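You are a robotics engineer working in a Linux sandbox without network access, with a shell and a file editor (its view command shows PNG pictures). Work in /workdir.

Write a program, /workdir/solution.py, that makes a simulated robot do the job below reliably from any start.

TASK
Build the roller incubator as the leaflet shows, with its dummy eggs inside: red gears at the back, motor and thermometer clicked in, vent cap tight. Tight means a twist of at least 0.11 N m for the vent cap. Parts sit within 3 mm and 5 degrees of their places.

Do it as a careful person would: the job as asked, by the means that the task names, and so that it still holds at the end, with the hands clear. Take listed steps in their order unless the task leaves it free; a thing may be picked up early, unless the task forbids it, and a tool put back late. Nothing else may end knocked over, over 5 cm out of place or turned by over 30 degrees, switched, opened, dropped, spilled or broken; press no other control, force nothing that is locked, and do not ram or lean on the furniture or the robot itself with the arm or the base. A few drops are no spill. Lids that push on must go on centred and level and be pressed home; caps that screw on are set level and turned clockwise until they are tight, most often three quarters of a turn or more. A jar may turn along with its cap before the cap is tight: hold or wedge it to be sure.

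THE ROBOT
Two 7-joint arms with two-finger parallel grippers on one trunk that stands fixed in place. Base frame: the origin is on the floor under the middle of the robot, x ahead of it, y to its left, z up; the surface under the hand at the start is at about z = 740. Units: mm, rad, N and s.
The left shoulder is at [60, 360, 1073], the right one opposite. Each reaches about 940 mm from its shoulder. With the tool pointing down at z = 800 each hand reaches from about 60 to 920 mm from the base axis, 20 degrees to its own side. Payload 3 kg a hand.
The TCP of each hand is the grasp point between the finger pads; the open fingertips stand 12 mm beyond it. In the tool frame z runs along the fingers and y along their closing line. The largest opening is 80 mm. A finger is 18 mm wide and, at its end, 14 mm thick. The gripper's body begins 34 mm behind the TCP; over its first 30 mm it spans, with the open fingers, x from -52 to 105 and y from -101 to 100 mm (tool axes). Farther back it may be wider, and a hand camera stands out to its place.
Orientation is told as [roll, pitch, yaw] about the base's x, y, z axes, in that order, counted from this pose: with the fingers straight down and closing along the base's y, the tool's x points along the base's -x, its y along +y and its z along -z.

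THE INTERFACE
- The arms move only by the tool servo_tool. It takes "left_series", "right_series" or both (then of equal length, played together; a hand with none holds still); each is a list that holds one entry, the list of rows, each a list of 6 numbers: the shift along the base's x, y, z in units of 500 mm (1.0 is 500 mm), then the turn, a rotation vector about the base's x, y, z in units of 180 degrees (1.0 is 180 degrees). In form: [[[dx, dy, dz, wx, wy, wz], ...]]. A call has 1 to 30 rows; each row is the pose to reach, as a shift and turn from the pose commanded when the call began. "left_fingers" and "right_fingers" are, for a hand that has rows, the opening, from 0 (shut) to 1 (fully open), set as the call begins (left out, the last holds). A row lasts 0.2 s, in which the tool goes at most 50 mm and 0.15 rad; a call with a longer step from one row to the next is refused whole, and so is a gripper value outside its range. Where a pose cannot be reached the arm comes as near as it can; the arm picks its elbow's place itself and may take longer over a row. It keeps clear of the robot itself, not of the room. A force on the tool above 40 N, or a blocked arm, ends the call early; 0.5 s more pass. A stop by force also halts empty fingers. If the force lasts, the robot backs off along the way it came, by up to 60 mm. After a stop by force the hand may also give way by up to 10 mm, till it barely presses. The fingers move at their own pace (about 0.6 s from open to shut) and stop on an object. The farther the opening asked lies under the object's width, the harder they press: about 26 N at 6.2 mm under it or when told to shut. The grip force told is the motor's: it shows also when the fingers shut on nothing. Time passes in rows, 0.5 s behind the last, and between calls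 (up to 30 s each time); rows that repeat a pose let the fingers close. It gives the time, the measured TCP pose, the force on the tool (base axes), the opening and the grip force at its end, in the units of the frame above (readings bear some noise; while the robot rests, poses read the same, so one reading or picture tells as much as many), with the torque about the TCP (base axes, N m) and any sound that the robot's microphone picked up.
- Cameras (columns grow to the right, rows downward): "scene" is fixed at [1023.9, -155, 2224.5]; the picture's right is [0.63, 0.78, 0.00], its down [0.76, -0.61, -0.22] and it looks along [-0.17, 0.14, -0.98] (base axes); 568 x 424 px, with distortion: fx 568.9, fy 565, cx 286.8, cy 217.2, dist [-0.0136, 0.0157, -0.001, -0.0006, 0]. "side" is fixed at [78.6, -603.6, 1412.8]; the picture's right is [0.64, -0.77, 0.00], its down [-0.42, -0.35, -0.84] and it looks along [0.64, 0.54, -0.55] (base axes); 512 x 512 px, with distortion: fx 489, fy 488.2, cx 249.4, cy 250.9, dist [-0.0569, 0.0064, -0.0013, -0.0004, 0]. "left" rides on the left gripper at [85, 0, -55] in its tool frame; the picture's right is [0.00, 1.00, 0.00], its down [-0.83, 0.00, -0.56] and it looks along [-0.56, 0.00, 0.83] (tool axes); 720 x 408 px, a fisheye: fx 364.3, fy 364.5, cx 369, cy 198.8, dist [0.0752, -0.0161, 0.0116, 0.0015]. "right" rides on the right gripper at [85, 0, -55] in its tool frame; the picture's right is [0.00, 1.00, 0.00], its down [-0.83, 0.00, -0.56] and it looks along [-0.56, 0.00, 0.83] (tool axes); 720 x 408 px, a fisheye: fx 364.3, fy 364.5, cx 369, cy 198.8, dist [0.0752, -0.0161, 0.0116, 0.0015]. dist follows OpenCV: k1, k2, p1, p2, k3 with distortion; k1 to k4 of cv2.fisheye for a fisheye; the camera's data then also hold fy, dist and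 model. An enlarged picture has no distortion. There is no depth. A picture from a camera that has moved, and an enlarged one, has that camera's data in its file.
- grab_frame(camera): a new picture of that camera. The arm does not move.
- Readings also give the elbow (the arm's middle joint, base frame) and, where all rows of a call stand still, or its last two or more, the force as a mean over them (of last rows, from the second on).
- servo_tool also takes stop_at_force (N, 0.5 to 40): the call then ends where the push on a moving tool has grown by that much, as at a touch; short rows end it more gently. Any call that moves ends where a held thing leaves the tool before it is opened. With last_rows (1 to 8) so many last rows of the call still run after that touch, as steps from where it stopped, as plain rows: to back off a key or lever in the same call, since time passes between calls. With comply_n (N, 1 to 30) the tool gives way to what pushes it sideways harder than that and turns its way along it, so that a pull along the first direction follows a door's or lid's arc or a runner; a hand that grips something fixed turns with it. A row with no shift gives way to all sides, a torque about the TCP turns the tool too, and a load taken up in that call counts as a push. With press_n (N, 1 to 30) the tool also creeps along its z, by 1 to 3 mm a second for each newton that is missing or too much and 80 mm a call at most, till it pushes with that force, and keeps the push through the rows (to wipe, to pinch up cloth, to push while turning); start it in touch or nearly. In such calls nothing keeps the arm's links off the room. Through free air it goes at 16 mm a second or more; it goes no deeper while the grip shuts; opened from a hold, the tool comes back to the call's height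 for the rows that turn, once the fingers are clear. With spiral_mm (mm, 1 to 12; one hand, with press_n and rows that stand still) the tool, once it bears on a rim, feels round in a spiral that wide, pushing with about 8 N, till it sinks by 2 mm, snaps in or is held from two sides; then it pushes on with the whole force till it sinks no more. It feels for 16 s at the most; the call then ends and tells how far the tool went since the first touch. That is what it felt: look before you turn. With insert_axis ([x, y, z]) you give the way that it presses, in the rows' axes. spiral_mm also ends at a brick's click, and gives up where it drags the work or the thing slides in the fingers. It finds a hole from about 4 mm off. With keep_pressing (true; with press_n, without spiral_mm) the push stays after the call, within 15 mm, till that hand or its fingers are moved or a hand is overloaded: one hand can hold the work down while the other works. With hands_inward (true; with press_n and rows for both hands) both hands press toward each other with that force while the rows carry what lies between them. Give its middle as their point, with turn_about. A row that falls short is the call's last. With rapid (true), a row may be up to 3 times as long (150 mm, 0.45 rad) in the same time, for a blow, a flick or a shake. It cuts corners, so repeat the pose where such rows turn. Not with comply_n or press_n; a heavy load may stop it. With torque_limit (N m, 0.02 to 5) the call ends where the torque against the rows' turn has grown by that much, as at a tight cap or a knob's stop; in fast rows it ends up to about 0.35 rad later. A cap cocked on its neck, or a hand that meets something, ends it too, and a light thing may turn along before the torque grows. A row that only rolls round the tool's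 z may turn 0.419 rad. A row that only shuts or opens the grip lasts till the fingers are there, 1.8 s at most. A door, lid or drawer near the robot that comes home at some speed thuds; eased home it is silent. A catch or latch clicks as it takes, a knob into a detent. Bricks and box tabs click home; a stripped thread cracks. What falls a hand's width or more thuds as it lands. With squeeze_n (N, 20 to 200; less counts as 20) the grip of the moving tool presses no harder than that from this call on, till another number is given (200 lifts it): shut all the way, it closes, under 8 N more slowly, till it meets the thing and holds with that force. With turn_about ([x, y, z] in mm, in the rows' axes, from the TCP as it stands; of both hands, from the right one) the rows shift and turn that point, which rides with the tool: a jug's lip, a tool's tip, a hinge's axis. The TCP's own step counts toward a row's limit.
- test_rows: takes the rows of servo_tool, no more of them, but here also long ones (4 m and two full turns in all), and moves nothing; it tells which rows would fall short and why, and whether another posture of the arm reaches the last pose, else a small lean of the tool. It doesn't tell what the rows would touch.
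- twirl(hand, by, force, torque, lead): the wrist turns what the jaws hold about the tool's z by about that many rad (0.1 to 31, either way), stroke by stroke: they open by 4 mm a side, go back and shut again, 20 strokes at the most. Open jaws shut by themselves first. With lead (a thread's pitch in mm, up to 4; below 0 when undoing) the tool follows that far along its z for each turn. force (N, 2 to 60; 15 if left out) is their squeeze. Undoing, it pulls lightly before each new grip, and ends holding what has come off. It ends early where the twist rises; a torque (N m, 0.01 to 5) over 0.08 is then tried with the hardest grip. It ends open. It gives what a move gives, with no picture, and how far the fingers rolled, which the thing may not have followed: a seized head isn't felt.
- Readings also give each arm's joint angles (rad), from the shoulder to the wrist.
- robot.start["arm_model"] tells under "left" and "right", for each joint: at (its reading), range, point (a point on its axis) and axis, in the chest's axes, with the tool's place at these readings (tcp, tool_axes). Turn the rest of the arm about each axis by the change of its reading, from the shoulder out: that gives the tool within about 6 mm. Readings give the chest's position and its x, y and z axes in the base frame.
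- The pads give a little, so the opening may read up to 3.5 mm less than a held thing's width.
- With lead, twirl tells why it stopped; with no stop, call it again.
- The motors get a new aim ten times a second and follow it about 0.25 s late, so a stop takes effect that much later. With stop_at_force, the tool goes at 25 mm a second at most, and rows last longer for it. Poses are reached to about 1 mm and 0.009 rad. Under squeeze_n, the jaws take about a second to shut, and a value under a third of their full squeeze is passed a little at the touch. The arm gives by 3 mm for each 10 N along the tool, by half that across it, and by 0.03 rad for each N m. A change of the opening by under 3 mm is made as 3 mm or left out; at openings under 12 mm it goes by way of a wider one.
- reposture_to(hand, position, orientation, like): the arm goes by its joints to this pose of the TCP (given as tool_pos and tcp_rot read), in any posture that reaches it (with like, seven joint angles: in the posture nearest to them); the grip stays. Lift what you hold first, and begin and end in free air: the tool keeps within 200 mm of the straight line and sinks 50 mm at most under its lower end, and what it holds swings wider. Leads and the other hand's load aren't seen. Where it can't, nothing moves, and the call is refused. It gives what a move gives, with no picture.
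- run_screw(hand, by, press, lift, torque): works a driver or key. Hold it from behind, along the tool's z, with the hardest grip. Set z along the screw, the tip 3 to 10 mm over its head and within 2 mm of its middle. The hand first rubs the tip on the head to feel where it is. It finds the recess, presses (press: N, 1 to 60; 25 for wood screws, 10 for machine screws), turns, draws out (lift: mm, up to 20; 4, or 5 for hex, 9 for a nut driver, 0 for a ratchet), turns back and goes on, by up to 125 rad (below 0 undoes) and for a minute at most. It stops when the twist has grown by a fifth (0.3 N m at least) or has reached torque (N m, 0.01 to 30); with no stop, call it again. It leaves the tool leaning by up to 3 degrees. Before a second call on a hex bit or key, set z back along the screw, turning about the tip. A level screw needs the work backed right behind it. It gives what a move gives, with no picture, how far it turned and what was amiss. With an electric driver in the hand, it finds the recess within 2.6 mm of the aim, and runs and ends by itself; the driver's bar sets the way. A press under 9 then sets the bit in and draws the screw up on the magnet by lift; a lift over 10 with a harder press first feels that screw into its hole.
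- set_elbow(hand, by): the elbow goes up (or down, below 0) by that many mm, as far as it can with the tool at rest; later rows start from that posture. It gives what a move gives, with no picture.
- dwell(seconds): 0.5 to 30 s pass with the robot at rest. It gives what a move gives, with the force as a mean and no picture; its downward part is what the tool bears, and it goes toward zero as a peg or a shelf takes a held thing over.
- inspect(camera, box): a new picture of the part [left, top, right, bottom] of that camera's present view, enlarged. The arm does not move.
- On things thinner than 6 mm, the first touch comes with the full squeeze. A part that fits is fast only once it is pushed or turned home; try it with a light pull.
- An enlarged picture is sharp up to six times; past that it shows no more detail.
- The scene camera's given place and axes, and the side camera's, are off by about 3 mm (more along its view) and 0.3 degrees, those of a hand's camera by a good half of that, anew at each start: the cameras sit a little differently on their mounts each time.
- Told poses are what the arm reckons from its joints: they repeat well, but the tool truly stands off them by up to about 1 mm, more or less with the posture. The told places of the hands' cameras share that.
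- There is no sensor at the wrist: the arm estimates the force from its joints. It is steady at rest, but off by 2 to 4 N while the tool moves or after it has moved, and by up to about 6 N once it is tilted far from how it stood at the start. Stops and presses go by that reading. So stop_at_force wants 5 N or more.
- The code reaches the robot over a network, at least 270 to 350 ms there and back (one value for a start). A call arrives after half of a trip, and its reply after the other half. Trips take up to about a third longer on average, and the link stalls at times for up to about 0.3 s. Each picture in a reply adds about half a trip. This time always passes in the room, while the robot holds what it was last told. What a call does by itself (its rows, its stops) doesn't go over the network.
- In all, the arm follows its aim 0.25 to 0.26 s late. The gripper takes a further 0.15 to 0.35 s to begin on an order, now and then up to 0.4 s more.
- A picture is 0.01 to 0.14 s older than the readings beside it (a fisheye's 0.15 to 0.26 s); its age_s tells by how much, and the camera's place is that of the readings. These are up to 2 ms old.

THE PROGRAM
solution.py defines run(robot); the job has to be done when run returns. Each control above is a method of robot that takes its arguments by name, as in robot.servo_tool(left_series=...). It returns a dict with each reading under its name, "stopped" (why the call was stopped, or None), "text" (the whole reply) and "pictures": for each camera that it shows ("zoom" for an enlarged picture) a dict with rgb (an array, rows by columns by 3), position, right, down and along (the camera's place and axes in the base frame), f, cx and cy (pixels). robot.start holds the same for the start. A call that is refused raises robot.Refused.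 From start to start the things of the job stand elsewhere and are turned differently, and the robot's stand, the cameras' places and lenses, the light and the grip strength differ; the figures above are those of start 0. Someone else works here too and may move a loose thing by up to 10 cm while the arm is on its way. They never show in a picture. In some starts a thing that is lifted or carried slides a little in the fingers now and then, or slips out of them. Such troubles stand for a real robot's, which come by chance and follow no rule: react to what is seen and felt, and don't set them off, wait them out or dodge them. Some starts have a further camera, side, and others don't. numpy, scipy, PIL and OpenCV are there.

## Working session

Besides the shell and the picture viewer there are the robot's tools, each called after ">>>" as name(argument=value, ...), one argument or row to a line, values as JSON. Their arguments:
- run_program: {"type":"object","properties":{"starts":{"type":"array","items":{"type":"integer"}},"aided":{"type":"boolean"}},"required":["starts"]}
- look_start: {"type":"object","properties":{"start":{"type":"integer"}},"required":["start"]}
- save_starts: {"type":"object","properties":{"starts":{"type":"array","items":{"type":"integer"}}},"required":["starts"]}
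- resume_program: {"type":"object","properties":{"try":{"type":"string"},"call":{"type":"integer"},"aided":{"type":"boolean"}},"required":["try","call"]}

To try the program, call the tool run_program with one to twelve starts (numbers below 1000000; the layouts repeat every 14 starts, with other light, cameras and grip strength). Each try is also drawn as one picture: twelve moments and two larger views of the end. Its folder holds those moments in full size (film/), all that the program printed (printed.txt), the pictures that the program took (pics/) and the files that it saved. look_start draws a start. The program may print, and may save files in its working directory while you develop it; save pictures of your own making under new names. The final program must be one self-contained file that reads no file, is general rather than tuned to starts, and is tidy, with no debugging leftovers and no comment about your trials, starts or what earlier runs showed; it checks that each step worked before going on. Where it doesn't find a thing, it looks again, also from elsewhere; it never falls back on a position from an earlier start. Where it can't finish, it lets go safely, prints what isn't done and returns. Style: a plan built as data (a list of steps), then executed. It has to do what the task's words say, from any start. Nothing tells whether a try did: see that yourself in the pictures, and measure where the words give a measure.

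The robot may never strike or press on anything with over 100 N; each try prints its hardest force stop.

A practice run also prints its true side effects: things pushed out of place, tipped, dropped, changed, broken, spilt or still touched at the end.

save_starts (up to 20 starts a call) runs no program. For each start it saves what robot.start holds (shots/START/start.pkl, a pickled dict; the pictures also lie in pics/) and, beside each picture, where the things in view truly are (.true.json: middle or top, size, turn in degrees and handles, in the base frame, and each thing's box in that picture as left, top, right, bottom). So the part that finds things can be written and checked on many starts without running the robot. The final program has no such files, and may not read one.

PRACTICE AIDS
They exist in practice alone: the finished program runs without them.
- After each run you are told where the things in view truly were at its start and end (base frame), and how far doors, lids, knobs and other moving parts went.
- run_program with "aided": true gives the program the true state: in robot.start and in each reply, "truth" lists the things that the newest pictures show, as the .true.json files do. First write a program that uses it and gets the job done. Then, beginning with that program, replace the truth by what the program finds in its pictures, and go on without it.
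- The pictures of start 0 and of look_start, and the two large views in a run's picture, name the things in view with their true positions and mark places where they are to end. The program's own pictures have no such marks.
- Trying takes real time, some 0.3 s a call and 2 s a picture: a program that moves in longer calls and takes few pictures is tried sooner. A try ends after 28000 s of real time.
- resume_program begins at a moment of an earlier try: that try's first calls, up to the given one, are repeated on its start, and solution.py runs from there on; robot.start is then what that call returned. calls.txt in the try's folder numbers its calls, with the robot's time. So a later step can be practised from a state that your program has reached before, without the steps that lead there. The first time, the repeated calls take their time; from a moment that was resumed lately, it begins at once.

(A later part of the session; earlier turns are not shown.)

```bash
cd /workdir; cat src/d_*.py src/e_*.py
```

```text
# ---------------------------------------------------------------- the kit

TABLE = 740.0
HALF_TURN = [np.eye(4), pose(turn=Z * math.pi)]
ANY_TURN = [pose(turn=Z * a * DEG) for a in range(0, 360, 15)]
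ROLLS = [pose(turn=X * a * DEG) for a in (0, 10, -10, 20, -20)]
SLOTS = (-40.0, 4.0, 48.0, 92.0)

Grip = namedtuple("Grip", "T width cost")


class Kind:
    """A sort of thing: its shape, the ways it rests on the table, the turns that leave it alike, where it
    can be gripped, and the seats that it offers to other things."""

    def __init__(self, name, solids, rests=(np.eye(4),), turns=HALF_TURN, grips=(), seats=()):
        self.name, self.solids, self.rests, self.turns, self.grips, self.seats = name, solids, rests, turns, grips, seats

    def sweep(self, rest):
        """Through how many degrees it turns on the table, resting like this, till it looks the same again."""
        return 360 // sum(abs(apply(rest @ turn @ inv(rest), Z)[2] - 1) < 1e-6 for turn in self.turns)


def lying(height, turn=(0, 0, 0), middle=0.0):
    """A way to rest on the table: turned like this, with the point `middle` of its z axis at this height."""
    return pose(Z * height, turn) @ pose(-Z * middle)


def grips(width, points, leans, closing=Y, up=Z, cost=0.0):
    """Grips at these points of a part, coming from `up` leaned about the closing line, the camera on either side."""
    found = []
    for point in points:
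        for lean in leans:
            z = apply(pose(turn=closing * lean * DEG), -up)
            for y in (closing, -closing):
                found.append(Grip(pose(point, np.array([np.cross(y, z), y, z]).T), width, cost))
    return found


def block_grips(width, middle, closing, up, half_up, half_side, leans):
    """Grips round a block, each aimed at its middle and just inside its faces."""
    found = []
    for lean in leans:
        out = apply(pose(turn=closing * lean * DEG), up)
        face = min(half_up / (abs(math.cos(lean * DEG)) + 1e-9), half_side / (abs(math.sin(lean * DEG)) + 1e-9))
        found += grips(width, [middle + out * (face - 7.5)], [lean], closing, up)
    return found


def base_solids():
    solids = [box("yellow", 190, 270, (0, 40)), *fence("yellow", 172, 252, (40, 49.5), 6),
              *fence("white", (-36.6, 20.6), (-29.6, 81.6), (40, 46), 4.4),
              *fence("white", (22.65, 67.35), (-109.35, -74.65), (40, 51.5), 4.5),
              tube("white", 48.2, (40, 50), (-45, -92, 0), bore=41.5),
              tube("brass", 7, (-75, 103), (56, 0, 57.5), axis=Y), box("white", (49, 63), (103, 109), (40, 67))]
    ends = [-58, *np.add.outer(SLOTS, [-4.65, 4.65]).ravel(), 110]
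    for s in (-1, 1):
        x = (63 * s, 73 * s)
        solids += [box("white", x, (-58, 110), (40, 74)), box("white", 22, (135 * s, 157 * s), (0, 3))]
        solids += [box("white", x, ends[i:i + 2], (74, 85)) for i in range(0, 10, 2)]
        solids += [tube("steel", 6, (85, 94), (68 * s, y, 0)) for y in (-18, 70)]
    return solids


def rack_solids():
    ends = [-90, *np.add.outer([-66, -22, 22, 66], [-4.65, 4.65]).ravel(), 90]
    solids = [box("white", 146, 179, (0, 6))]
    for x in ((-73, -63), (63, 73)):
        solids += [box("white", x, 180, (6, 20))] + [box("white", x, ends[i:i + 2], (20, 26)) for i in range(0, 10, 2)]
    return solids


LEANS = (0, 10, -10, 20, -20, 30, -30, 40, -40)
TIPPING = (0, 10, 20, 30, 35, 40, 50, 55, 60, 70, 80, 90, 100, 110, 120, 130)

POT = Kind("wick pot", [tube("blue", 38, (0, 34)), tube("white", 16, (34, 46))],
           [np.eye(4), lying(19, X * 90 * DEG, 17)], ANY_TURN,
           block_grips(38, Z * 17, Y, Z, 19, 19, (*TIPPING, 45)))
PAN = Kind("water pan", [box("blue", 56, 110, (0, 2.7)), *fence("blue", 51, 105, (2.7, 9), 2.5), box("blue", 6, 43, (2.7, 21))],
           [np.eye(4)], HALF_TURN, grips(6, [Z * 19.5], (0, 10, 20, 30, 40), X)
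           + grips(43, [Z * 20.5], (0, 10, 20, 30), cost=1))
MOTOR = Kind("turning motor", [box("black", 44, 34, (0, 42)), tube("steel", 25, (42, 48))],
             [lying(17, X * 90 * DEG, 21), np.eye(4), lying(22, Y * 90 * DEG, 21)], HALF_TURN,
             block_grips(44, Z * 21, X, Z, 21, 17, TIPPING) + block_grips(34, Z * 21, Y, Z, 21, 22, TIPPING)
             + block_grips(48, Z * 23, Z, Y, 14, 14, LEANS))
ROLLER = Kind("egg roller", [tube(colour, across, along, axis=X) for colour, across, along in (
    ("grey", 24, 112), ("white", 29, (-59, -56)), ("white", 29, (-5.5, -2.5)), ("red", 29.5, (51, 59)),
    ("white", 12, 124), ("steel", 8, 146))], [lying(14.7)], ROLLS,
    [grip for x in (11, -19, 32, -36, -44) for grip in grips(24, [(x, 0, 2.5)], LEANS, cost=abs(x) / 60)])
BAR = Kind("keeper bar", [box("green", 13, 160, (0, 12)), *[tube("hole", 7.3, (11, 12.02), (0, y, 0)) for y in (-44, 44)]],
           [np.eye(4)], HALF_TURN,
           [grip for y in (0, 44, 72) for grip in grips(13, [(0, y, 16.2)], LEANS, X, cost=y / 60)])
EGG = Kind("dummy egg", [Solid("ball", "egg", np.eye(4), (24, 19, 19))], [lying(19)], HALF_TURN,
           [grip for width, turn in ((38, 0), (40.7, 30), (40.7, -30), (45.7, 60), (45.7, -60), (48, 90))
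            for z, leans in ((4.5, (0, 5)), (6.3, (10, 20, 30, 40)))
            for grip in grips(width, [Z * z], leans, apply(pose(turn=Z * turn * DEG), Y), cost=abs(turn) / 20)])
COVER = Kind("incubator cover", [box("clear", 170, 250, (0, 90)), box("black", 70, 16, (90, 114)),
                                 tube("white", 23, (90, 100), (0, 92, 0), bore=14),
                                 tube("black", 18, (90, 98), (0, -92, 0), bore=6)], [np.eye(4)], [np.eye(4)],
             grips(16, [Z * 107], LEANS) + grips(16, [(x, 0, 107) for x in (-15, 15)], LEANS, cost=1.5)
             + grips(70, [Z * 107], LEANS, X, cost=1.5))
THERMOMETER = Kind("stem thermometer", [tube("steel", 32, (0, 13)), tube("steel", 5, (-28, 0))],
                   [lying(13, X * math.pi), lying(16, X * 90 * DEG, 6.5)], ANY_TURN,
                   grips(32, [Z * 10], (0, 10, 20, 30)) + grips(32, [(4, 0, 9)], (40, 50, 55, 60)) + grips(32, [(4, 0, 6.5)], (70, 90, 110))
                   + grips(5, [(3, 0, -18)], (120, 125, 150)))
CAP = Kind("vent cap", [tube("red", 32.5, (0, 15))], [np.eye(4)], ANY_TURN,
           grips(32.5, [Z * 14.5], (0,)) + grips(32.5, [Z * 17], (15, 30, 40, 45)))
BASE = Kind("base", base_solids(), [np.eye(4)], [np.eye(4)], seats=[(ROLLER, pose((0, y, 78))) for y in SLOTS])
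RACK = Kind("roller rack", rack_solids(), [np.eye(4)], seats=[(ROLLER, pose((0, y, 24))) for y in (-66, -22, 22, 66)])
CRADLE = Kind("egg cradle", [box("white", 60, 180, (0, 6)),
                             *[w for y in (-60, 0, 60) for w in fence("white", 36, (y - 14.5, y + 14.5), (6, 12), 3)]],
              [np.eye(4)], seats=[(EGG, pose((0, y, 25.5))) for y in (-60, 0, 60)])
STAND = Kind("thermometer stand", [tube("white", 48, (0, 5.5)), tube("white", 20, (5.5, 32), bore=7)], [np.eye(4)],
             ANY_TURN, seats=[(THERMOMETER, pose(Z * 32))])


# ---------------------------------------------------------------- finding things in pictures

ON_TABLE = (8, 8, 0.02, 1e-4, 1e-4, 0.15)
SEATED = (1, 1, 0.02, 1e-4, 1e-4, 0.02)
ANYHOW = (4, 4, 3, 0.1, 0.1, 0.15)
CELL = 2.0

Sighting = namedtuple("Sighting", "score T")


def finger_shadow(width):
    """What a hand hides from its own camera."""
    solids = [box("hidden", 40, 200, (-60, -33))]
    for s in (-1, 1):
        solids += [box("hidden", 21, (s * (width / 2 - 0.5), s * (width / 2 + 16)), (-8, 13.5)),
                   box("hidden", 23, (s * (width / 2 + 5), s * (width / 2 + 22)), (-16, -6)),
                   box("hidden", 24, (s * (width / 2 + 10), s * (width / 2 + 29)), (-36, -14))]
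    return solids


def skin(kind, step):
    return np.vstack([s.skin(step + s.half.max() / 12) for s in kind.solids])


def middle(kind, T):
    return apply(T, kind.solids[0].frame[:3, 3])


def grid(low, high, cell, z=0.0):
    x, y = np.meshgrid(np.arange(low[0], high[0], cell), np.arange(low[1], high[1], cell), indexing="ij")
    return np.stack([x, y, np.full(x.shape, float(z))], -1)


def top_view(solids, T, points):
    """Height (-inf beside it) and colour of a shape, seen from above at these points."""
    eye = T[:3, 3] * [1, 1, 0] + Z * 1e5
    rays = unit(points.reshape(-1, 3) * [1, 1, 0] - eye)
    depth, _, colour = cast([(solids, T)], eye, rays)
    return (eye[2] + depth * rays[:, 2]).reshape(points.shape[:-1]), colour.reshape(points.shape[:-1])


def template(kind, rest):
    """Sample points of a resting shape as (colour, weight, points); the last entry is the ring round it."""
    corners = apply(rest, skin(kind, 10))
    points = grid(corners.min(0) - 9, corners.max(0) + 9, 1.0)
    points[..., 2], colours = top_view(kind.solids, rest, points)

    def some(mask, count):
        found = points[mask]
        return found[np.random.default_rng(0).permutation(len(found))[:count]]

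    samples = []
    for colour in sorted(set(colours.ravel()) & set(COLOURS), key=lambda c: -np.sum(colours == c)):
        patch = (colours == colour).astype(np.uint8)
        rim = cv2.erode(patch, np.ones((3, 3), np.uint8)) > cv2.erode(patch, np.ones((17, 17), np.uint8))
        if rim.sum() > 10:
            samples.append((colour, math.sqrt(min(patch.sum(), 600)), some(rim, 12 if patch.sum() < 600 else 36)))
    outside = cv2.distanceTransform((colours == "").astype(np.uint8), cv2.DIST_L2, 3)
    points[..., 2] = np.median(samples[0][2][:, 2])
    return samples + [("round " + samples[0][0], 25.0, some((outside > 3) & (outside < 7), 36))]


class Overhead:
    """The colours of a stretch of the table at any height, each spot from the picture that sees it best."""

    def __init__(self, pictures, low, high, known):
        self.floor, self.tints, self.layers = grid(low, high, CELL, TABLE), {}, {}
        self.images = [(p, np.dstack([p.tint, cv2.dilate(p.covered(known), np.ones((3, 3)))])) for p in pictures]

    def tint(self, z):
        """For each spot: its tint, and whether a known thing accounts for it."""
        if z not in self.tints:
            points = self.floor + Z * z
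            tint, nearest = np.full((*points.shape[:2], 4), np.nan, np.float32), np.full(points.shape[:2], np.inf)
            for picture, image in self.images:
                far = np.linalg.norm((points - picture.eye) * [1, 1, 0.5], axis=-1)
                uv = picture.project(points)
                better = (far < nearest) & picture.shows(uv)
                tint[better], nearest[better] = picture.sample(uv, image)[better], far[better]
            self.tints[z] = tint
        return self.tints[z]

    def layer(self, colour, z):
        z = 6 * round(z / 6)
        if (colour, z) not in self.layers:
            tint = self.tint(z)
            like = likeness(colour.split()[-1], tint) * (1 - 0.7 * tint[..., 3])
            if colour.startswith("round"):
                like = (1 - like) * (0.6 + 0.4 * likeness("table", tint))
                like = np.fmax(like, 0.8 * self.layer(colour, 0)) if z > 0 else like
            self.layers[colour, z] = np.nan_to_num(like, nan=0.4)
        return self.layers[colour, z]

    def candidates(self, kind, rest):
        """Rough poses at which the colours suit a shape that rests like this."""
        samples = template(kind, rest)
        radius = max(np.hypot(*points[:, :2].T).max() for _, _, points in samples)
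        pad, (nx, ny) = int(radius / CELL) + 2, self.floor.shape[:2]
        layers = {(colour, z): np.pad(self.layer(colour, z), pad, constant_values=0.4)
                  for colour, _, points in samples for z in np.unique(6 * np.round(points[:, 2] / 6))}
        sweep, found = kind.sweep(rest) * DEG, []
        for yaw in np.arange(0, sweep, sweep if sweep < 1 else np.clip(5 / radius, 4 * DEG, 10 * DEG)):
            score = 0
            for colour, weight, points in samples:
                cells = np.round(apply(pose(turn=Z * yaw), points) / CELL).astype(int) + pad
                total = sum(layers[colour, 6 * round(z / 6)][i:i + nx, j:j + ny] for (i, j, _), z in zip(cells, points[:, 2]))
                score = score + np.log(total / len(points) + 0.1) * np.float32(weight / sum(s[1] for s in samples))
            peaks = (score > math.log(0.55)) & (score == cv2.dilate(score, np.ones((15, 15), np.uint8)))
            found += [Sighting(math.exp(score[i, j]), pose(self.floor[i, j], Z * yaw) @ rest) for i, j in np.argwhere(peaks)[:200]]
        return found


def difference(kind, A, B):
    """Distance and angle between two poses of a shape, its symmetries aside."""
    far = np.linalg.norm(middle(kind, A) - middle(kind, B))
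    if kind.turns is ANY_TURN or kind in (EGG, ROLLER):
        axis = Z if kind.turns is ANY_TURN else X
        return far, min(np.linalg.norm(swing((A @ turn)[:3, :3] @ axis + 1e-6, B[:3, :3] @ axis)) for turn in kind.turns[:2])
    return far, min(gap(A @ turn, B)[1] for turn in kind.turns)


def distinct(kind, found, count, allowed=lambda T: True):
    """The best few sightings that differ from one another."""
    kept = []
    for sighting in sorted(found, key=lambda s: -s.score):
        if all(np.any(np.greater(difference(kind, sighting.T, s.T), (12, 0.6))) for s in kept) and allowed(sighting.T):
            kept.append(sighting)
        if len(kept) == count:
            break
    return kept


def overlaps(kind, T, others):
    """Whether a shape at T would stick in one of the others."""
    points = apply(T, kind.solids[0].skin(12)) * 0.8 + middle(kind, T) * 0.2
    return any(solid.distance(apply(inv(at), points)).min() < -2 for solids, at in others
               if np.linalg.norm(at[:3, 3] - T[:3, 3]) < 300 for solid in solids if solid.colour != "clear")


def refine(pictures, kind, T, spread=ON_TABLE, others=(), frame=None, coarse=3.0):
    """The pose near T that suits the pictures' edges best; it may vary by `spread` in the axes of `frame`."""
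    frame = pose(middle(kind, T)) if frame is None else frame

    def moved(x):
        return frame @ pose(x[:3], x[3:]) @ inv(frame) @ T

    widths = np.geomspace(coarse, 0.35, 3 + int(coarse))
    step = 1.5 + kind.solids[0].half.max() / 40
    x, share = fit_edges(pictures, kind.solids, lambda x, p: (moved(x), p.T), spread, widths, step, others)
    return Sighting(math.sqrt(share * agreement(pictures, kind, moved(x), others)), moved(x))


def agreement(pictures, kind, T, others=()):
    """How well the pictures show the colours of a shape at T, from 0 to 1."""
    points, seen, fits = apply(T, skin(kind, 2)), 0.0, {}
    for picture in pictures:
        rays, uv = unit(points - picture.eye), picture.project(points)
        depth, normal, colours = cast([(kind.solids, T)], picture.eye, rays)
        facing = depth > np.linalg.norm(points - picture.eye, axis=1) - 1
        shown = facing & picture.shows(uv) & (cast(others, picture.eye, rays)[0] > depth - 1)
        seen = max(seen, shown.sum() / max(facing.sum(), 1))
        for colour in sorted(set(colours[shown]) & set(COLOURS)):
            mine = shown & (colours == colour)
            tint = picture.sample(uv[mine], picture.tint)
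            like = likeness(colour, tint)
            if colour in ("black", "clear"):
                mirroring = (np.abs(normal[mine, 2]) < 0.7) & (tint[:, 2] < (-0.5 if colour == "black" else 1))
                like = np.maximum(like, likeness("table", tint) * mirroring)
            fits.setdefault(colour, []).extend(like)
    if not fits:
        return 0.0
    means, weights = zip(*[(np.mean(like) * 0.9 + 0.1, math.sqrt(min(len(like), 80))) for like in fits.values()])
    return min(1, seen / 0.35) * math.exp(np.average(np.log(means), weights=weights))


def best_views(pictures, kind, T, count=3):
    """The nearest few pictures that show a shape at T."""
    points = apply(T, skin(kind, 12))
    return sorted(pictures, key=lambda p: np.linalg.norm(p.eye - T[:3, 3]) / (p.shows(p.project(points)).mean() + 0.01))[:count]


def variants(kind, T):
    """The ways in which a thing could rest with its middle where it is at T, a quarter turn apart."""
    heading = max(T[:3, :3].T, key=lambda axis: np.hypot(*axis[:2]))
    turns = [pose(turn=Z * (math.atan2(heading[1], heading[0]) + k * math.pi / 2)) for k in range(4)]
    poses = [pose(Z * TABLE) @ turn @ rest for rest in kind.rests for turn in turns]
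    return [shifted(at, (middle(kind, T) - middle(kind, at)) * [1, 1, 0]) for at in poses]


def sightings(pictures, kind, low, high, others=(), allowed=lambda T: True, count=8):
    """Where a shape may rest on a stretch of the table, the likeliest first."""
    def refined(poses):
        return [refine(best_views(pictures, kind, T), kind, T, ON_TABLE, others) for T in poses]

    view = Overhead(pictures, low, high, others)
    rough = [s for rest in kind.rests for s in view.candidates(kind, rest)]
    rough = distinct(kind, rough, count, lambda T: allowed(T) and not overlaps(kind, T, others))
    found = distinct(kind, refined(T for _, T in rough), count)
    if found and len(kind.rests) > 1:
        found += refined(T for _, T in distinct(kind, [Sighting(0, T) for T in variants(kind, found[0].T)], 12))
    return distinct(kind, found, count)


def loaded(kind):
    """A holder with its seats taken, whichever way round."""
    load = [Solid(s.kind, s.colour, seat @ s.frame, s.half) for part, seat in kind.seats for s in part.solids[:1]]
    load += [Solid(s.kind, "hidden", seat @ turn @ s.frame, s.half + 1)
             for part, seat in kind.seats for s in part.solids[1:] for turn in HALF_TURN]
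    return Kind(kind.name, kind.solids + load, kind.rests, kind.turns)


def calibrate(arms, pictures, base):
    """Fit the base's pose together with how each hand's camera sits on its mount."""
    def model(x, picture):
        k = 3 + 6 * arms.index(picture.arm)
        return base @ pose((x[0], x[1], 0), Z * x[2]), picture.arm.camera(picture, x[k:k + 6])

    spread = [5, 5, 0.05] + [0.4, 0.4, 0.4, 0.0008, 0.0008, 0.0008] * 2
    x, share = fit_edges(pictures, BASE.solids, model, spread, (4, 3, 2, 1.4, 1, 0.7, 0.5, 0.4), 5.0)
    arms[0].mount, arms[1].mount = x[3:9], x[9:]
    for picture in pictures:
        picture.T = model(x, picture)[1]
    return Sighting(share, model(x, pictures[0])[0])
```

```bash
cd /workdir; cat src/f_*.py; cat dev/wrap.py dev/mk.sh dev/show.py
```

```text
# ---------------------------------------------------------------- room to move, and routes

MAP_LOW, MAP_HIGH = np.array([300, -780]), np.array([1150, 820])
TALL = TABLE + 280
STEEPEST = 62 * DEG
HAND = np.vstack([s.skin(12) for s in (
    box("white", 42, 202, (-50, -34)), box("white", 60, 202, (-100, -50)), box("black", (-52, -27), 34, (-84, -44)),
    box("white", (30, 87), 26, (-95, -70)), Solid("box", "black", pose((91.5, 0, -64.5), Y * -34 * DEG), (13, 13, 12)),
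    tube("white", 88, (-140, -105)))])

# How far each finger opens beyond the thing, how much room it wants beside it (mm), and what that costs.
OPENINGS = ((10, 6, 0.0), (5, 3, 0.4), (2.5, 2, 1.2))

Hop = namedtuple("Hop", "cost arm grip pick pick_play put put_play last")
Drag = namedtuple("Drag", "cost arm tool way")


class Thing:
    def __init__(self, kind, T):
        self.kind, self.T, self.done, self.drawn = kind, T, False, None

    @property
    def body(self):
        return self.kind.solids, self.T

    def patch(self):
        """The corner cell and the heights of this thing on the map."""
        if self.drawn is None or self.drawn[0] is not self.T:
            points = apply(self.T, skin(self.kind, 10))
            low = np.maximum(np.floor(points.min(0)[:2]) - 2, MAP_LOW)
            heights = top_view(*self.body, grid(low, points.max(0) + 2, 1.0))[0]
            self.drawn = self.T, (low - MAP_LOW).astype(int), heights.astype(np.float32)
        return self.drawn[1:]


def finger_points(width, play=0.0):
    """Points on the fingers in the tool's frame, as they sweep from this width outward by `play`."""
    rings = ((12, 9, 14), (3, 9, 14), (-6, 9, 14), (-12, 10.5, 18), (-18, 10.5, 22), (-24, 10.5, 26), (-34, 10.5, 26))
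    return np.array([(x, s * (width / 2 + y), z) for z, half, thick in rings for s in (-1, 1)
                     for x in (-half, 0, half) for y in np.linspace(0, thick + play, 4)])


def spread_over(poses, points):
    """These points of a frame, at each of the poses."""
    return points @ poses[:, :3, :3].transpose(0, 2, 1) + poses[:, None, :3, 3]


def cells(points):
    index = np.clip(np.round(points[..., :2] - MAP_LOW), 0, MAP_HIGH - MAP_LOW - 1).astype(int)
    return index[..., 0], index[..., 1]


def ground_map(pictures, things):
    """The map without the things: the table top, nan in the open air round it, and rising where it is hidden."""
    floor, votes = grid(MAP_LOW, MAP_HIGH, 5.0, TABLE), 0
    for picture in pictures:
        uv = picture.project(floor)
        votes = votes + picture.shows(uv) * np.where(likeness("table", picture.sample(uv, picture.tint)) > 0.5, 1.5, -1)
    known = np.uint8(Relief(np.full(MAP_HIGH - MAP_LOW, TABLE, np.float32), things).height > TABLE)[::5, ::5]
    top = cv2.morphologyEx(np.uint8(votes > 0) | known, cv2.MORPH_OPEN, np.ones((3, 3)))
    labels = cv2.connectedComponents(top)[1]
    top = labels == np.bincount(labels[top > 0]).argmax()
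    right, left = np.median([np.flatnonzero(row)[[0, -1]] for row in top if row.any()], 0).astype(int)
    behind = np.arange(len(top))[:, None] >= np.median(top.argmax(0)[right:left]) + 1
    hidden = np.uint8(behind & ~top & (cv2.dilate(known, np.ones((15, 15))) == 0))
    labels = cv2.connectedComponents(cv2.morphologyEx(hidden, cv2.MORPH_OPEN, np.ones((3, 3))))[1]
    hidden = np.isin(labels, labels[-1][labels[-1] > 0])
    ground = np.where(behind, np.minimum(TABLE + hidden * (10 + 20 * np.cumsum(hidden, 0, dtype=int)), TALL), np.nan)
    outside = np.maximum(right - np.arange(top.shape[1]), np.arange(top.shape[1]) - left)
    ground[:, outside > -3], ground[:, outside > 10] = np.nan, TALL
    return np.kron(ground, np.ones((5, 5))).astype(np.float32)


class Relief:
    """How high things stand over each square millimetre."""

    def __init__(self, ground, things):
        self.height, self.grown = np.nan_to_num(ground, nan=TABLE), {}
        for thing in things:
            (i, j), patch = thing.patch()
            part = self.height[i:i + patch.shape[0], j:j + patch.shape[1]]
            np.maximum(part, patch[:part.shape[0], :part.shape[1]], out=part)
        self.room = cv2.distanceTransform(np.uint8((self.height <= TABLE) & ~np.isnan(ground)), cv2.DIST_L2, 5)

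    def above(self, points, margin):
        """How far these points lie above all that stands within `margin` beside them."""
        if margin not in self.grown:
            shape = cv2.MORPH_ELLIPSE if margin < 8 else cv2.MORPH_RECT
            self.grown[margin] = cv2.dilate(self.height, cv2.getStructuringElement(shape, (2 * margin + 1,) * 2))
        return points[..., 2] - self.grown[margin][cells(points)]

    def clearance(self, poses, points, margin):
        """For each pose, the least of `above` over these points of its frame."""
        return np.concatenate([self.above(spread_over(poses[i:i + 500], points), margin).min(1)
                               for i in range(0, len(poses) + 1, 500)])

    def effort(self, arm, tools):
        """The cost of each tool pose; inf where the arm can't reach it or more than its fingers would touch."""
        cost, angles, elbow, wrist = arm.postures(tools)
        links = np.stack([tools[:, :3, 3] - HAND_LENGTH * tools[:, :3, 2], wrist, (2 * wrist + elbow) / 3], 1)
        cost[self.above(links, 45).min(1) < 75] = np.inf
        fit = np.flatnonzero(np.isfinite(cost))
        cost[fit] += np.where(self.clearance(tools[fit], HAND, 5) > 3, 0, np.inf)
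        fit = np.flatnonzero(np.isfinite(cost))
        cost[fit] += 0.8 * (self.clearance(tools[fit], HAND, 14) < 5)
        return cost + 0.1 * np.abs(angles[:, 6]) + 3 * (1 + tools[:, 2, 2])

    def holds(self, arms, kind, places):
        """By place, arm and grip: the cost of holding the thing there, its best turn, and the fingers' play."""
        tools = np.array(places)[:, None, None] @ np.array(kind.turns) @ np.array([g.T for g in kind.grips])[:, None]
        widths = np.broadcast_to(np.array([g.width for g in kind.grips])[:, None], tools.shape[:3])
        upright = (np.abs(tools[..., 2, 1]) < 0.4) & (tools[..., 2, 2] < -math.cos(STEEPEST))
        fingers, play = np.full(tools.shape[:3], np.inf), np.zeros(tools.shape[:3])
        for width in np.unique(widths):
            left = upright & (widths == width)
            for extra, margin, cost in OPENINGS[::-1]:
                extra = min(extra, (OPEN - width) / 2)
                left[left] = self.clearance(tools[left], finger_points(width, extra), margin) > 1
                fingers[left], play[left] = cost + 8 * np.abs(tools[left][:, 2, 1]), extra
        costs, free = np.stack([fingers] * len(arms), 1), np.isfinite(fingers)
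        for k, arm in enumerate(arms):
            costs[:, k][free] += np.concatenate([self.effort(arm, tools[free][i:i + 4000]) for i in range(0, free.sum() + 1, 4000)])
        turn = costs.argmin(-1)
        return costs.min(-1), turn, np.take_along_axis(play[:, None], turn[..., None], -1)[..., 0]

    def stations(self, arms, kind, count=8):
        """Places on the bare table where a thing can be put down to be gripped anew."""
        spots = grid(MAP_LOW, MAP_HIGH, 20.0, TABLE).reshape(-1, 3)
        far = np.sort([np.linalg.norm((spots - arm.shoulder)[:, :2], axis=1) for arm in arms], 0)
        room = self.room[cells(spots)]
        worth = np.minimum(room, 90) - np.maximum(far[0] - 720, 0) / 2 + 15 * (far[1] < 780)
        worth[room < kind.solids[0].half[:2].min() + 20] = -np.inf
        places, points = [], skin(kind, 10)
        for _ in range(count):
            spot = spots[worth.argmax()]
            worth[np.linalg.norm(spots - spot, axis=1) < 90] = -np.inf
            for rest in kind.rests[:2]:
                places += [pose(spot, Z * yaw * DEG) @ rest for yaw in range(0, kind.sweep(rest), 15)]
        return [T for T in places if self.room[cells(apply(T, points))].min() > 10]

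    def route(self, arms, kind, start, goals, stations=(), straight=False):
        """The first hop of the cheapest way from start to one of the goals by way of any stations, or None.

        With `straight`, the hand has to arrive along the thing's own axis.
        """
        places = [start, *goals, *stations]
        costs, turn, play = self.holds(arms, kind, places)
        to_go = np.array([np.inf] + [0] * len(goals) + [np.inf] * len(stations))
        if straight:
            costs[to_go == 0] += [np.inf if g.T[2, 2] > -0.999 else 0 for g in kind.grips]
        for _ in range(4):
            onward = costs[1:] + to_go[1:, None, None]
            total = costs + onward.min(0) + [g.cost + 3 for g in kind.grips]
            to_go = np.minimum(to_go, total.min((1, 2)))
        if not np.isfinite(to_go[0]):
            return None
        a, g = np.unravel_index(total[0].argmin(), total[0].shape)
        end = 1 + onward[:, a, g].argmin()
        return Hop(to_go[0], arms[a], kind.grips[g], kind.turns[turn[0, a, g]], play[0, a, g],
                   places[end] @ kind.turns[turn[end, a, g]], play[end, a, g], end <= len(goals))

    def can_hold(self, arms, kind, T):
        return bool(np.isfinite(self.holds(arms, kind, [T])[0]).any())

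    def drag(self, arms, kind, T):
        """How to slide a thing, with shut fingertips on its top, to where it can be gripped; or None."""
        points = apply(T, skin(kind, 6))
        room = min(self.room[cells(points)].min() - 1.5, 3)
        ways = [apply(pose(turn=Z * a * DEG), X * far) for a in range(0, 360, 15) for far in (20, 40, 70, 100, 140)]
        ways = [way for way in ways if room > 0 and self.room[cells(points + np.linspace(0, way, 15)[:, None])].min() >= room]
        if not ways:
            return None
        ease = self.holds(arms, kind, [shifted(T, way) for way in ways])[0].min((1, 2)) + np.linalg.norm(ways, axis=1) / 40
        spots = grid(points.min(0), points.max(0), np.ptp(points, axis=0).max() / 16).reshape(-1, 3)
        around = spots[:, None] + [(0, 0, 0), (4, 0, 0), (-4, 0, 0), (0, 4, 0), (0, -4, 0)]
        heights = top_view(kind.solids, T, around)[0]
        spots[:, 2] = heights[:, 0]
        spots = spots[(heights.min(1) > heights.max(1) - 1) & (heights[:, 0] > TABLE)]
        tips = [tool_pose((0, 0, 0), yaw * DEG, lean * DEG) @ pose((9 * np.sign(lean), 0, -12))
                for yaw in range(0, 360, 20) for lean in (0, -10, 10, -20, 20, -30, 30, -40, 40)]
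        tools = np.array([shifted(tip, spot) for spot in spots for tip in tips]).reshape(-1, 4, 4)
        own = Relief(np.full_like(self.height, TABLE), [Thing(kind, T)])
        tools = tools[own.clearance(tools, finger_points(0), 1) > -1]
        best = None
        for arm in arms:
            start = tools[np.isfinite(arm.postures(tools)[0])]
            start = start[np.isfinite(own.effort(arm, start) + self.effort(arm, start))]
            for k in np.argsort(ease)[:min(12, np.isfinite(ease).sum())]:
                lever = apply(pose(-points.mean(0)), start[:, :3, 3]) * [1, 1, 0]
                cost = ease[k] + np.abs(lever @ np.cross(Z, unit(ways[k]))) / 8 + np.linalg.norm(lever, axis=1) / 30
                for share in (0, 0.5, 1):
                    moved = pose(ways[k] * share) @ start
                    cost += self.effort(arm, moved) / 2 + np.where(self.clearance(moved, finger_points(0), 3) > 2, 0, np.inf)
                if len(cost) and cost.min() < (best.cost if best else np.inf):
                    best = Drag(cost.min(), arm, start[cost.argmin()], ways[k])
        return best


import pickle, time, traceback, os
np.set_printoptions(precision=1, suppress=True, linewidth=200)
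KINDS = {k.name: k for k in (POT, PAN, MOTOR, ROLLER, BAR, EGG, COVER, THERMOMETER, CAP, BASE, RACK, CRADLE, STAND)}
RESUME = None
class Counting:
    def __init__(self, robot):
        self.robot, self.start, self.Refused, self.n, self.looks, self.h = robot, robot.start, robot.Refused, 0, {}, None
    def __getattr__(self, name):
        def call(**k):
            self.n += 1
            r = getattr(self.robot, name)(**k)
            for line in r['text'].split('\n'):
                if 'sound' in line or 'heard' in line: print(f'      #{self.n} {name}:', line[:200])
            if r.get('stopped') and 'as much as was asked' not in r['stopped']: print(f'      #{self.n} {name} stopped:', r['stopped'][:200])
            if name == 'grab_frame' and self.h:
                self.looks[self.n] = dict(hand=k['camera'], state=state(self.h), truth=r.get('truth'))
            return r
        return call
def state(h):
    return dict(things=[(t.kind.name, t.T, {k: v for k, v in vars(t).items() if k not in ('kind', 'T', 'drawn')}) for t in h.things], mounts=[a.mount for a in h.arms],
                readings={k: v for k, v in h.readings.items() if k not in ('pictures', 'truth', 'text')})
def restore(h, d):
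    h.readings.update(d['readings']); h.things = []
    for n, T, v in d['things']:
        h.things.append(Thing(KINDS[n], T)); vars(h.things[-1]).update(v)
    for a, m in zip(h.arms, d['mounts']): a.mount = m
    if 'ground' in d: h.ground = np.kron(d['ground'], np.ones((5, 5), np.float32))
def note(*what):
    print(f'{C.n:4d}', *what)
def run(robot):
    global C
    C = Counting(robot); first = -2; t0 = time.time()
    if RESUME:
        d = pickle.load(open(RESUME, 'rb')); C.start = dict(d['readings']); C.n = d['n']; first = d['next']
    h = C.h = Handler(C)
    if RESUME: restore(h, d)
    try:
        for k in range(first, len(PLAN)):
            pickle.dump(dict(state(h), ground=h.ground[::5, ::5], n=C.n, next=k), open(f'state{k}.pkl', 'wb'))
            print(f'== {k} call {C.n} t={h.readings["time"]:.0f} real={time.time()-t0:.0f}')
            h.survey() if k == -2 else h.fetch_early(PLAN) if k == -1 else h.fit(PLAN[k])
        for a in h.arms: h.park(a)
        print('ALL DONE', C.n, round(h.readings['time']), round(time.time() - t0))
    except Exception:
        traceback.print_exc(limit=-3); print('FAILED', C.n)
    pickle.dump(C.looks, open('looks.pkl', 'wb'))
#!/bin/bash
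# mk.sh [state.pkl]: development build, optionally resuming from a saved state
cd /workdir; cat src/*.py dev/wrap.py > solution.py
if [ -n "$1" ]; then sed -i "s#^RESUME = None#RESUME = '/workdir/$1'#" solution.py; python3 -c "import pickle;print('call',pickle.load(open('$1','rb'))['n'])"; fi
python3 -m py_compile solution.py
exec(open('/workdir/dev/tr.py').read())
# show.py run cols zoom n1 n2 ... (n with r suffix: raw)
run,cols,k=sys.argv[1],int(sys.argv[2]),float(sys.argv[3]); ims=[]
for n in sys.argv[4:]:
    p,W=shot(run,int(n.strip('r'))); B=[(w.kind.solids,p.tool@w.held if getattr(w,'held',None) is not None and not w.done and p.arm.width<79 else w.T) for w in W]
    im=draw(p,[] if 'r' in n else B,k,3); cv2.putText(im,n,(4,20),0,0.7,(0,255,255),2); ims.append(im)
while len(ims)%cols: ims.append(ims[0]*0)
cv2.imwrite('/tmp/s.png',np.vstack([np.hstack(ims[i:i+cols]) for i in range(0,len(ims),cols)]))
```

```bash
cd /workdir; cat dev/tr.py dev/dry.py; ls runs; ls runs/011_start13 runs/011_start13/pics | head -60
```

```text
import json,pickle,glob,time,sys
exec(''.join(open(f).read() for f in sorted(glob.glob('/workdir/src/*.py'))))
np.set_printoptions(precision=2,suppress=True,linewidth=200)
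def true_things(t):
    out=[]
    for o in t:
        c=np.array(o['centre'],float); y=o['yaw']*DEG; n=o['name']; tl=o.get('tilt',0); g=np.r_[c[:2],TABLE]
        if 'pan' in n: out.append((PAN,pose(g,Z*(y+math.pi/2))))
        if 'pot' in n: out.append((POT,pose(g)))
        if 'bar' in n: out.append((BAR,pose(g,Z*(y+math.pi/2))))
        if 'dummy' in n: out.append((EGG,pose(c,Z*(y+math.pi/2))))
        if 'roller' in n and 'rack' not in n: out.append((ROLLER,pose(c,Z*(y+math.pi/2))))
        if 'cover' in n: out.append((COVER,pose(g,Z*(y+math.pi/2))))
        if 'motor' in n: out.append((MOTOR,pose(g,Z*(y+math.pi/2))@lying(17,X*90*DEG,24)))
        if 'vent cap' in n: out.append((CAP,pose(g)))
        if 'stem' in n and tl>170: out.append((THERMOMETER,pose(g)@THERMOMETER.rests[0]))
        if 'stand' in n: out.append((STAND,pose(g)))
    return out
def truth(s):
    seen={}
    for f in glob.glob(f'/workdir/shots/{s%14}/pics/*.true.json')+glob.glob(f'/workdir/shots/{s%14+14}/pics/*.true.json'):
        t=json.load(open(f)); t=t if isinstance(t,list) else t['things']
        for o in t: seen[(o['name'],tuple(np.round(np.array(o['centre'])/4)))]=o
    out=[]
    for o in seen.values():
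        if not any(q['name']==o['name'] and np.linalg.norm(np.subtract(q['centre'],o['centre']))<8 for q in out): out.append(o)
    return out
def survey(s):
    d=pickle.load(open(f'/workdir/shots/{s}/start.pkl','rb')); arms=[Arm(None,d,h) for h in('left','right')]; P=[]
    for q in pickle.load(open(f'/workdir/runs/010_start{s}/survey.pkl','rb')):
        p=Picture(q,[(finger_shadow(q['width']),q['tool'])]); p.tool=q['tool']; p.arm=arms[q['hand']=='right']; p.tag=q['tag']; P.append(p)
    return arms,P
def draw(p,bodies,k=2,step=2,cols=((255,0,255),(0,255,255),(0,255,0))):
    im=cv2.resize(p.rgb[:,:,::-1],None,fx=k,fy=k,interpolation=cv2.INTER_CUBIC)
    for i,(S,T) in enumerate(bodies):
        e=outline(p,S,T,step,[b for b in bodies if b[1] is not T])
        for u,v in p.project(apply(T,e.points)): cv2.circle(im,(int(((u+.5)*k-.5)*16),int(((v+.5)*k-.5)*16)),12,cols[0],-1,cv2.LINE_AA,4)
    return im
BASE_Y={9:-5,11:-5,3:95,7:95,8:145}
def true_world(s):
    t=truth(s); W=[Thing(BASE,pose((763,BASE_Y.get(s%14,45),TABLE)))]+[Thing(k,T) for k,T in true_things(t)]
    for o in t:
        if 'stem' in o['name'] and o['tilt']<170:
            W.append(Thing(THERMOMETER,pose((*o['centre'][:2],o['centre'][2]-16),Z*{0:1.95,1:-1.05}[s%14])@lying(16,X*90*DEG,-7.5)))
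    for part,holder in((ROLLER,RACK),(EGG,CRADLE)):
        Q=[w for w in W if w.kind is part]; c=np.array([w.T[:3,3] for w in Q]); d=c[c[:,1].argmax()]-c[c[:,1].argmin()]
        H=pose((*c.mean(0)[:2],TABLE),Z*math.atan2(-d[0],d[1])); W.append(Thing(holder,H))
        for i,w in enumerate(sorted(Q,key=lambda w:w.T[1,3])): w.T=H@holder.seats[i][1]@HALF_TURN[part is ROLLER and i==1]
    return W
def true_ground(s):
    import os
    if os.path.exists(f'/workdir/runs/010_start{s}'):
        arms,P=survey(s); return ground_map(P,true_world(s))
    g=np.full(MAP_HIGH-MAP_LOW,TALL,np.float32); y=BASE_Y.get(s%14,45)+780
    g[:,y-675:y+690]=np.nan; g[255:,y-610:y+625]=TABLE; g[670:,y-190:y+240]=np.minimum(TALL,TABLE+30+4*np.arange(180))[:,None]
    return g
GOALS=[(POT,(-45,-92,40)),(PAN,(-8,26,40)),(MOTOR,(45,-92,40))]+[(ROLLER,(0,y,78)) for y in SLOTS]+[(BAR,(68,26,85)),(BAR,(-68,26,85))]+[(EGG,p) for p in((-30.5,70,99.8),(24.3,26,99.8),(-30.5,-18,99.8))]+[(COVER,(0,0,40)),(THERMOMETER,(0,-92,138)),(CAP,(0,92,134))]
def why(R,arms,kind,T,tag='',limit=14):
    tools=(T@np.array(kind.turns)@np.array([g.T for g in kind.grips])[:,None]); out=[]
    for gi,g in enumerate(kind.grips):
        for t in tools[gi]:
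            if abs(t[2,1])>0.2 or t[2,2]>-math.cos(STEEPEST): continue
            f=R.clearance(t[None],finger_points(g.width,2.5),2)[0]; h=R.clearance(t[None],HAND,5)[0]
            for a in arms:
                c,q,el,wr=a.postures(t[None]); L=R.above(np.array([t[:3,3]-207*t[:3,2],wr[0],(2*wr[0]+el[0])/3]),45).min()-75
                d=np.linalg.norm(wr[0]-a.shoulder)
                out.append((int(f<=1)+int(h<=3)+int(L<0)+int(not np.isfinite(c[0])),d,f"{a.name[0]} g{gi} at{g.T[:3,3].round()} lean{math.copysign(math.acos(min(1,-t[2,2])),-t[2,0])/DEG:.0f} yaw{a.lean_and_yaw(t)[1]/DEG:.0f} fing{f:.1f} hand{h:.1f} link{L:.0f} ik{c[0]:.1f} d{d:.0f} q7 {q[0,6]:.1f}"))
    print(tag,kind.name,T[:3,3]); [print('   ',o[2]) for o in sorted(out,key=lambda o:o[0]+max(o[1]-712,0)/30)[:limit]]
def setup(s,done=0):
    d=pickle.load(open(f'/workdir/shots/{s}/start.pkl','rb')); arms=[Arm(None,d,h) for h in('left','right')]
    W=true_world(s)
    for kind,p in GOALS[:done]:
        w=[w for w in W if w.kind is kind and not w.done][0]; w.T=W[0].T@pose(p); w.done=True
    return arms,W,true_ground(s)
KINDS = {k.name: k for k in (POT, PAN, MOTOR, ROLLER, BAR, EGG, COVER, THERMOMETER, CAP, BASE, RACK, CRADLE, STAND)}
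_looks={}
def shot(run,n):
    "picture of call n of a run, with the things as believed then"
    run=glob.glob(f'/workdir/runs/{run}*')[0]
    if run not in _looks: _looks[run]=pickle.load(open(run+'/looks.pkl','rb'))
    L=_looks[run][n]; d=L['state']; arms=[Arm(None,d['readings'],h) for h in('left','right')]
    for a,m in zip(arms,d['mounts']): a.mount=m
    a=arms[L['hand']=='right']; F=sorted((f[:-4] for f in glob.glob(run+'/pics/*.png') if '/000_' not in f),key=lambda f:int(f.split('/')[-1].split('_')[0])); f=F[len(F)-len(_looks[run])+list(_looks[run]).index(n)]
    data=json.load(open(f+'.json')); data['rgb']=cv2.imread(f+'.png')[:,:,::-1]
    p=Picture(data,[(finger_shadow(a.width),a.T)]); p.tool,p.arm=a.T,a; p.T=a.camera(p,a.mount); W=[]
    for k,T,v in d['things']: W.append(Thing(KINDS[k],T)); vars(W[-1]).update(v)
    p.truth=L.get('truth'); return p,W
exec(open('/workdir/dev/tr.py').read())
def note(*w):
    global line
    line+=' | '+' '.join(str(x).split()[-1][:3] if i<len(w)-1 else x for i,x in enumerate(w))
class Dry(Handler):
    def __init__(s,k): s.arms,s.things,s.ground=setup(k)
    def pick(s,t,h): return True
    def put(s,t,h,*a): t.T=h.put
    def slide(s,t,d): t.T=shifted(t.T,d.way)
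for s in map(int,sys.argv[1:]):
    line=f'{s}:'; t0=time.time(); h=Dry(s); h.fetch_early(PLAN)
    for st in PLAN:
        try: h.fit(st)
        except Trouble as e:
            line+=f' | FAIL {st.kind.name}'; t=[t for t in h.of(st.kind) if not t.done][0]; t.T=h.goal(st)[1]; t.done=True
    import re
    line=re.sub(r' w[\d.]+| \[[0-8]\]|\.(?=[ \]])','',line); line=re.sub(r'([lr])(-?\d+)>\2\b',r'\1\2',line); line=re.sub(r' via \[[^\]]*\]',' via',line)
    print(line,f'{time.time()-t0:.0f}s',flush=True)
002_start12
003_start12
004_start12
005_start12
006_start12
007_start12
009_start3
010_start0
010_start1
010_start11
010_start2
010_start4
010_start5
010_start8
010_start9
011_start13
runs/011_start13:
calls.txt
film
film.png
looks.pkl
pics
printed.txt
solution.py
state-1.pkl
state-2.pkl
state0.pkl

runs/011_start13/pics:
000_left.json
000_left.png
000_right.json
000_right.png
000_scene.json
000_scene.png
000_side.json
000_side.png
004_left.json
004_left.png
006_left.json
006_left.png
011_right.json
011_right.png
013_right.json
013_right.png
017_right.json
017_right.png
019_right.json
019_right.png
022_right.json
022_right.png
027_left.json
027_left.png
029_left.json
029_left.png
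032_left.json
032_left.png
035_left.json
035_left.png
038_left.json
038_left.png
042_right.json
042_right.png
051_right.json
051_right.png
056_right.json
056_right.png
061_right.json
061_right.png
065_right.json
065_right.png
070_right.json
070_right.png
074_right.json
074_right.png
079_right.json
```

```bash
cd /workdir; cut -c1-200 runs/011_start13/printed.txt | head -70; python3 dev/show.py 011 2 1 51 56 61 65
```

```text
== -2 call 0 t=0 real=0
  23 base 0.65 [762.7  44.7 739.9]
  23 incubator cover [(0.49, array([878., 419.])), (0.43, array([878., 419.]))]
  23 roller rack [(0.79, array([ 833., -283.])), (0.56, array([ 835., -327.]))]
  23 egg cradle [(0.78, array([ 680., -234.])), (0.59, array([ 680., -247.]))]
  23 water pan [(0.79, array([674., 448.])), (0.52, array([700., 428.]))]
  23 wick pot [(0.78, array([ 852., -462.])), (0.39, array([ 833., -453.]))]
  23 vent cap [(0.86, array([595., 259.])), (0.24, array([584., 693.]))]
  23 keeper bar [(0.84, array([600., -94.])), (0.83, array([642., 147.]))]
  23 keeper bar [(0.83, array([642., 147.])), (0.67, array([637., 114.]))]
  23 turning motor [(0.83, array([ 709., -444.])), (0.59, array([ 739., -449.]))]
  23 thermometer stand [(0.81, array([683., 322.])), (0.41, array([601., 291.]))]
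  23 stem thermometer [(0.87, array([593., 292.])), (0.56, array([594., 288.]))]
  27 find incubator cover 0.63 [895.  422.2 740. ] [0. 0. 1.]
== -1 call 27 t=103 real=108
== 0 call 27 t=103 real=108
  27 wick pot r10>10 w38 [4]
  30   sees wick pot 0.74 [ 0.3  0.2 -0. ] 0.0
  33   down None [0.3 0.8 0.4] [-0.9 -0.4  0.6]
  34   grip 36.5 38 42.8 [-0.7 -0.2  0.6]
  35   lifted 36.5 [ 0.3  1.5 -0.6]
  37   in hand 0.5 [0.  0.1 0.1] [-0.   0.1 -0. ]
  37   in hand 0.62 [-5.7  0.3  0.3] [-0.  12.6 -0. ]
  37   site 0.4 [-0.4 -0.2 -0.1] [0. 0. 0.]
  39   set True [-0.   0.4 12.9] [-0.2  1.3 -1.1] 36.2
  41   in hand 0.51 [-0.1  0.  -0.1] [ 0.   0.1 -0. ]
  41   in hand 0.53 [-2.9 -0.   1.6] [-0.2  6.9  0.1]
  41   site 0.44 [-0.6 -0.2 -0.2] [0. 0. 0.]
  43   set True [-0.2  0.2 12.5] [-0.6  0.1 -0.9] 36.2
  45   in hand 0.48 [-0.1  0.  -0.1] [-0.  0. -0.]
  45   in hand 0.53 [-1.3  0.1  1.8] [ 0.2  3.3 -0.1]
  45   site 0.43 [-0.5 -0.  -0.1] [ 0. -0.  0.]
  47   set True [-0.6  0.6 11.2] [-1.2  1.7  0.4] 36.2
  49   in hand 0.48 [-0.1 -0.1 -0.2] [ 0.  -0.2  0. ]
  49   in hand 0.41 [ 3.2 -0.2  4.3] [ 0.  -1.8  0. ]
  49   site 0.45 [-0.5 -0.5 -0.3] [0. 0. 0.]
  51   set True [ 0.5 -0.1 11.4] [-0.6 -0.8 -0.8] 36.2
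  53   in hand 0.42 [ 0. -0.  0.] [ 0. -0.  0.]
  53   in hand 0.39 [ 3.6 -0.2  3.3] [-0.2 -4.6  0.1]
  53   site 0.44 [-0.4 -0.3 -0.1] [ 0. -0. -0.]
  55   set True [ 0.5 -0.3 11.4] [-0.2 -1.3  1. ] 36.2
  57   in hand 0.43 [-0.  -0.  -0.1] [0. 0. 0.]
  57   in hand 0.38 [ 3.9 -0.2  3.6] [-0.2 -3.9  0.1]
  57   site 0.45 [-0.5 -0.5 -0.2] [ 0. -0.  0.]
  59   set True [-0.4  0.8 11.2] [ 0.   2.9 -0.3] 36.2
  61   in hand 0.42 [-0.   0.1 -0.1] [-0.  0.  0.]
  61   in hand 0.38 [5.5 0.1 2.8] [ 0.2 -2.5 -0.1]
  61   site 0.45 [-0.8 -0.1 -0.2] [ 0. -0.  0.]
  63   set True [-1.1  0.7 11.1] [ 0.2 -0.2  0.1] 36.2
  65   in hand 0.41 [-0.1 -0.  -0.2] [ 0.  -0.2  0. ]
  65   in hand 0.39 [ 6.3 -0.2  4.4] [-0.2 -7.9  0.1]
  65   site 0.44 [-0.7 -0.5 -0.1] [ 0. -0.  0.]
  67   set True [ 1.5 -0.  11.3] [ 2.1  1.9 -0.2] 36.2
Traceback (most recent call last):
  File "solution.py", line 1457, in run
    h.survey() if k == -2 else h.fetch_early(PLAN) if k == -1 else h.fit(PLAN[k])
                                                                   ~~~~~^^^^^^^^^
  File "solution.py", line 1349, in fit
    self.put(thing, move, site if move.last else None, step)
    ~~~~~~~~^^^^^^^^^^^^^^^^^^^^^^^^^^^^^^^^^^^^^^^^^^^^^^^^
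  File "solution.py", line 1281, in put
    raise Trouble(f"the {thing.kind.name} won't go in")
<run_path>.Trouble: the wick pot won't go in
FAILED 68Traceback (most recent call last):
  File "/workdir/dev/show.py", line 5, in <module>
    p,W=shot(run,int(n.strip('r'))); B=[(w.kind.solids,p.tool@w.held if getattr(w,'held',None) is not None and not w.done and p.arm.width<79 else w.T) for w in W]
        ~~~~^^^^^^^^^^^^^^^^^^^^^^^
  File "<string>", line 81, in shot
KeyError: 51
```

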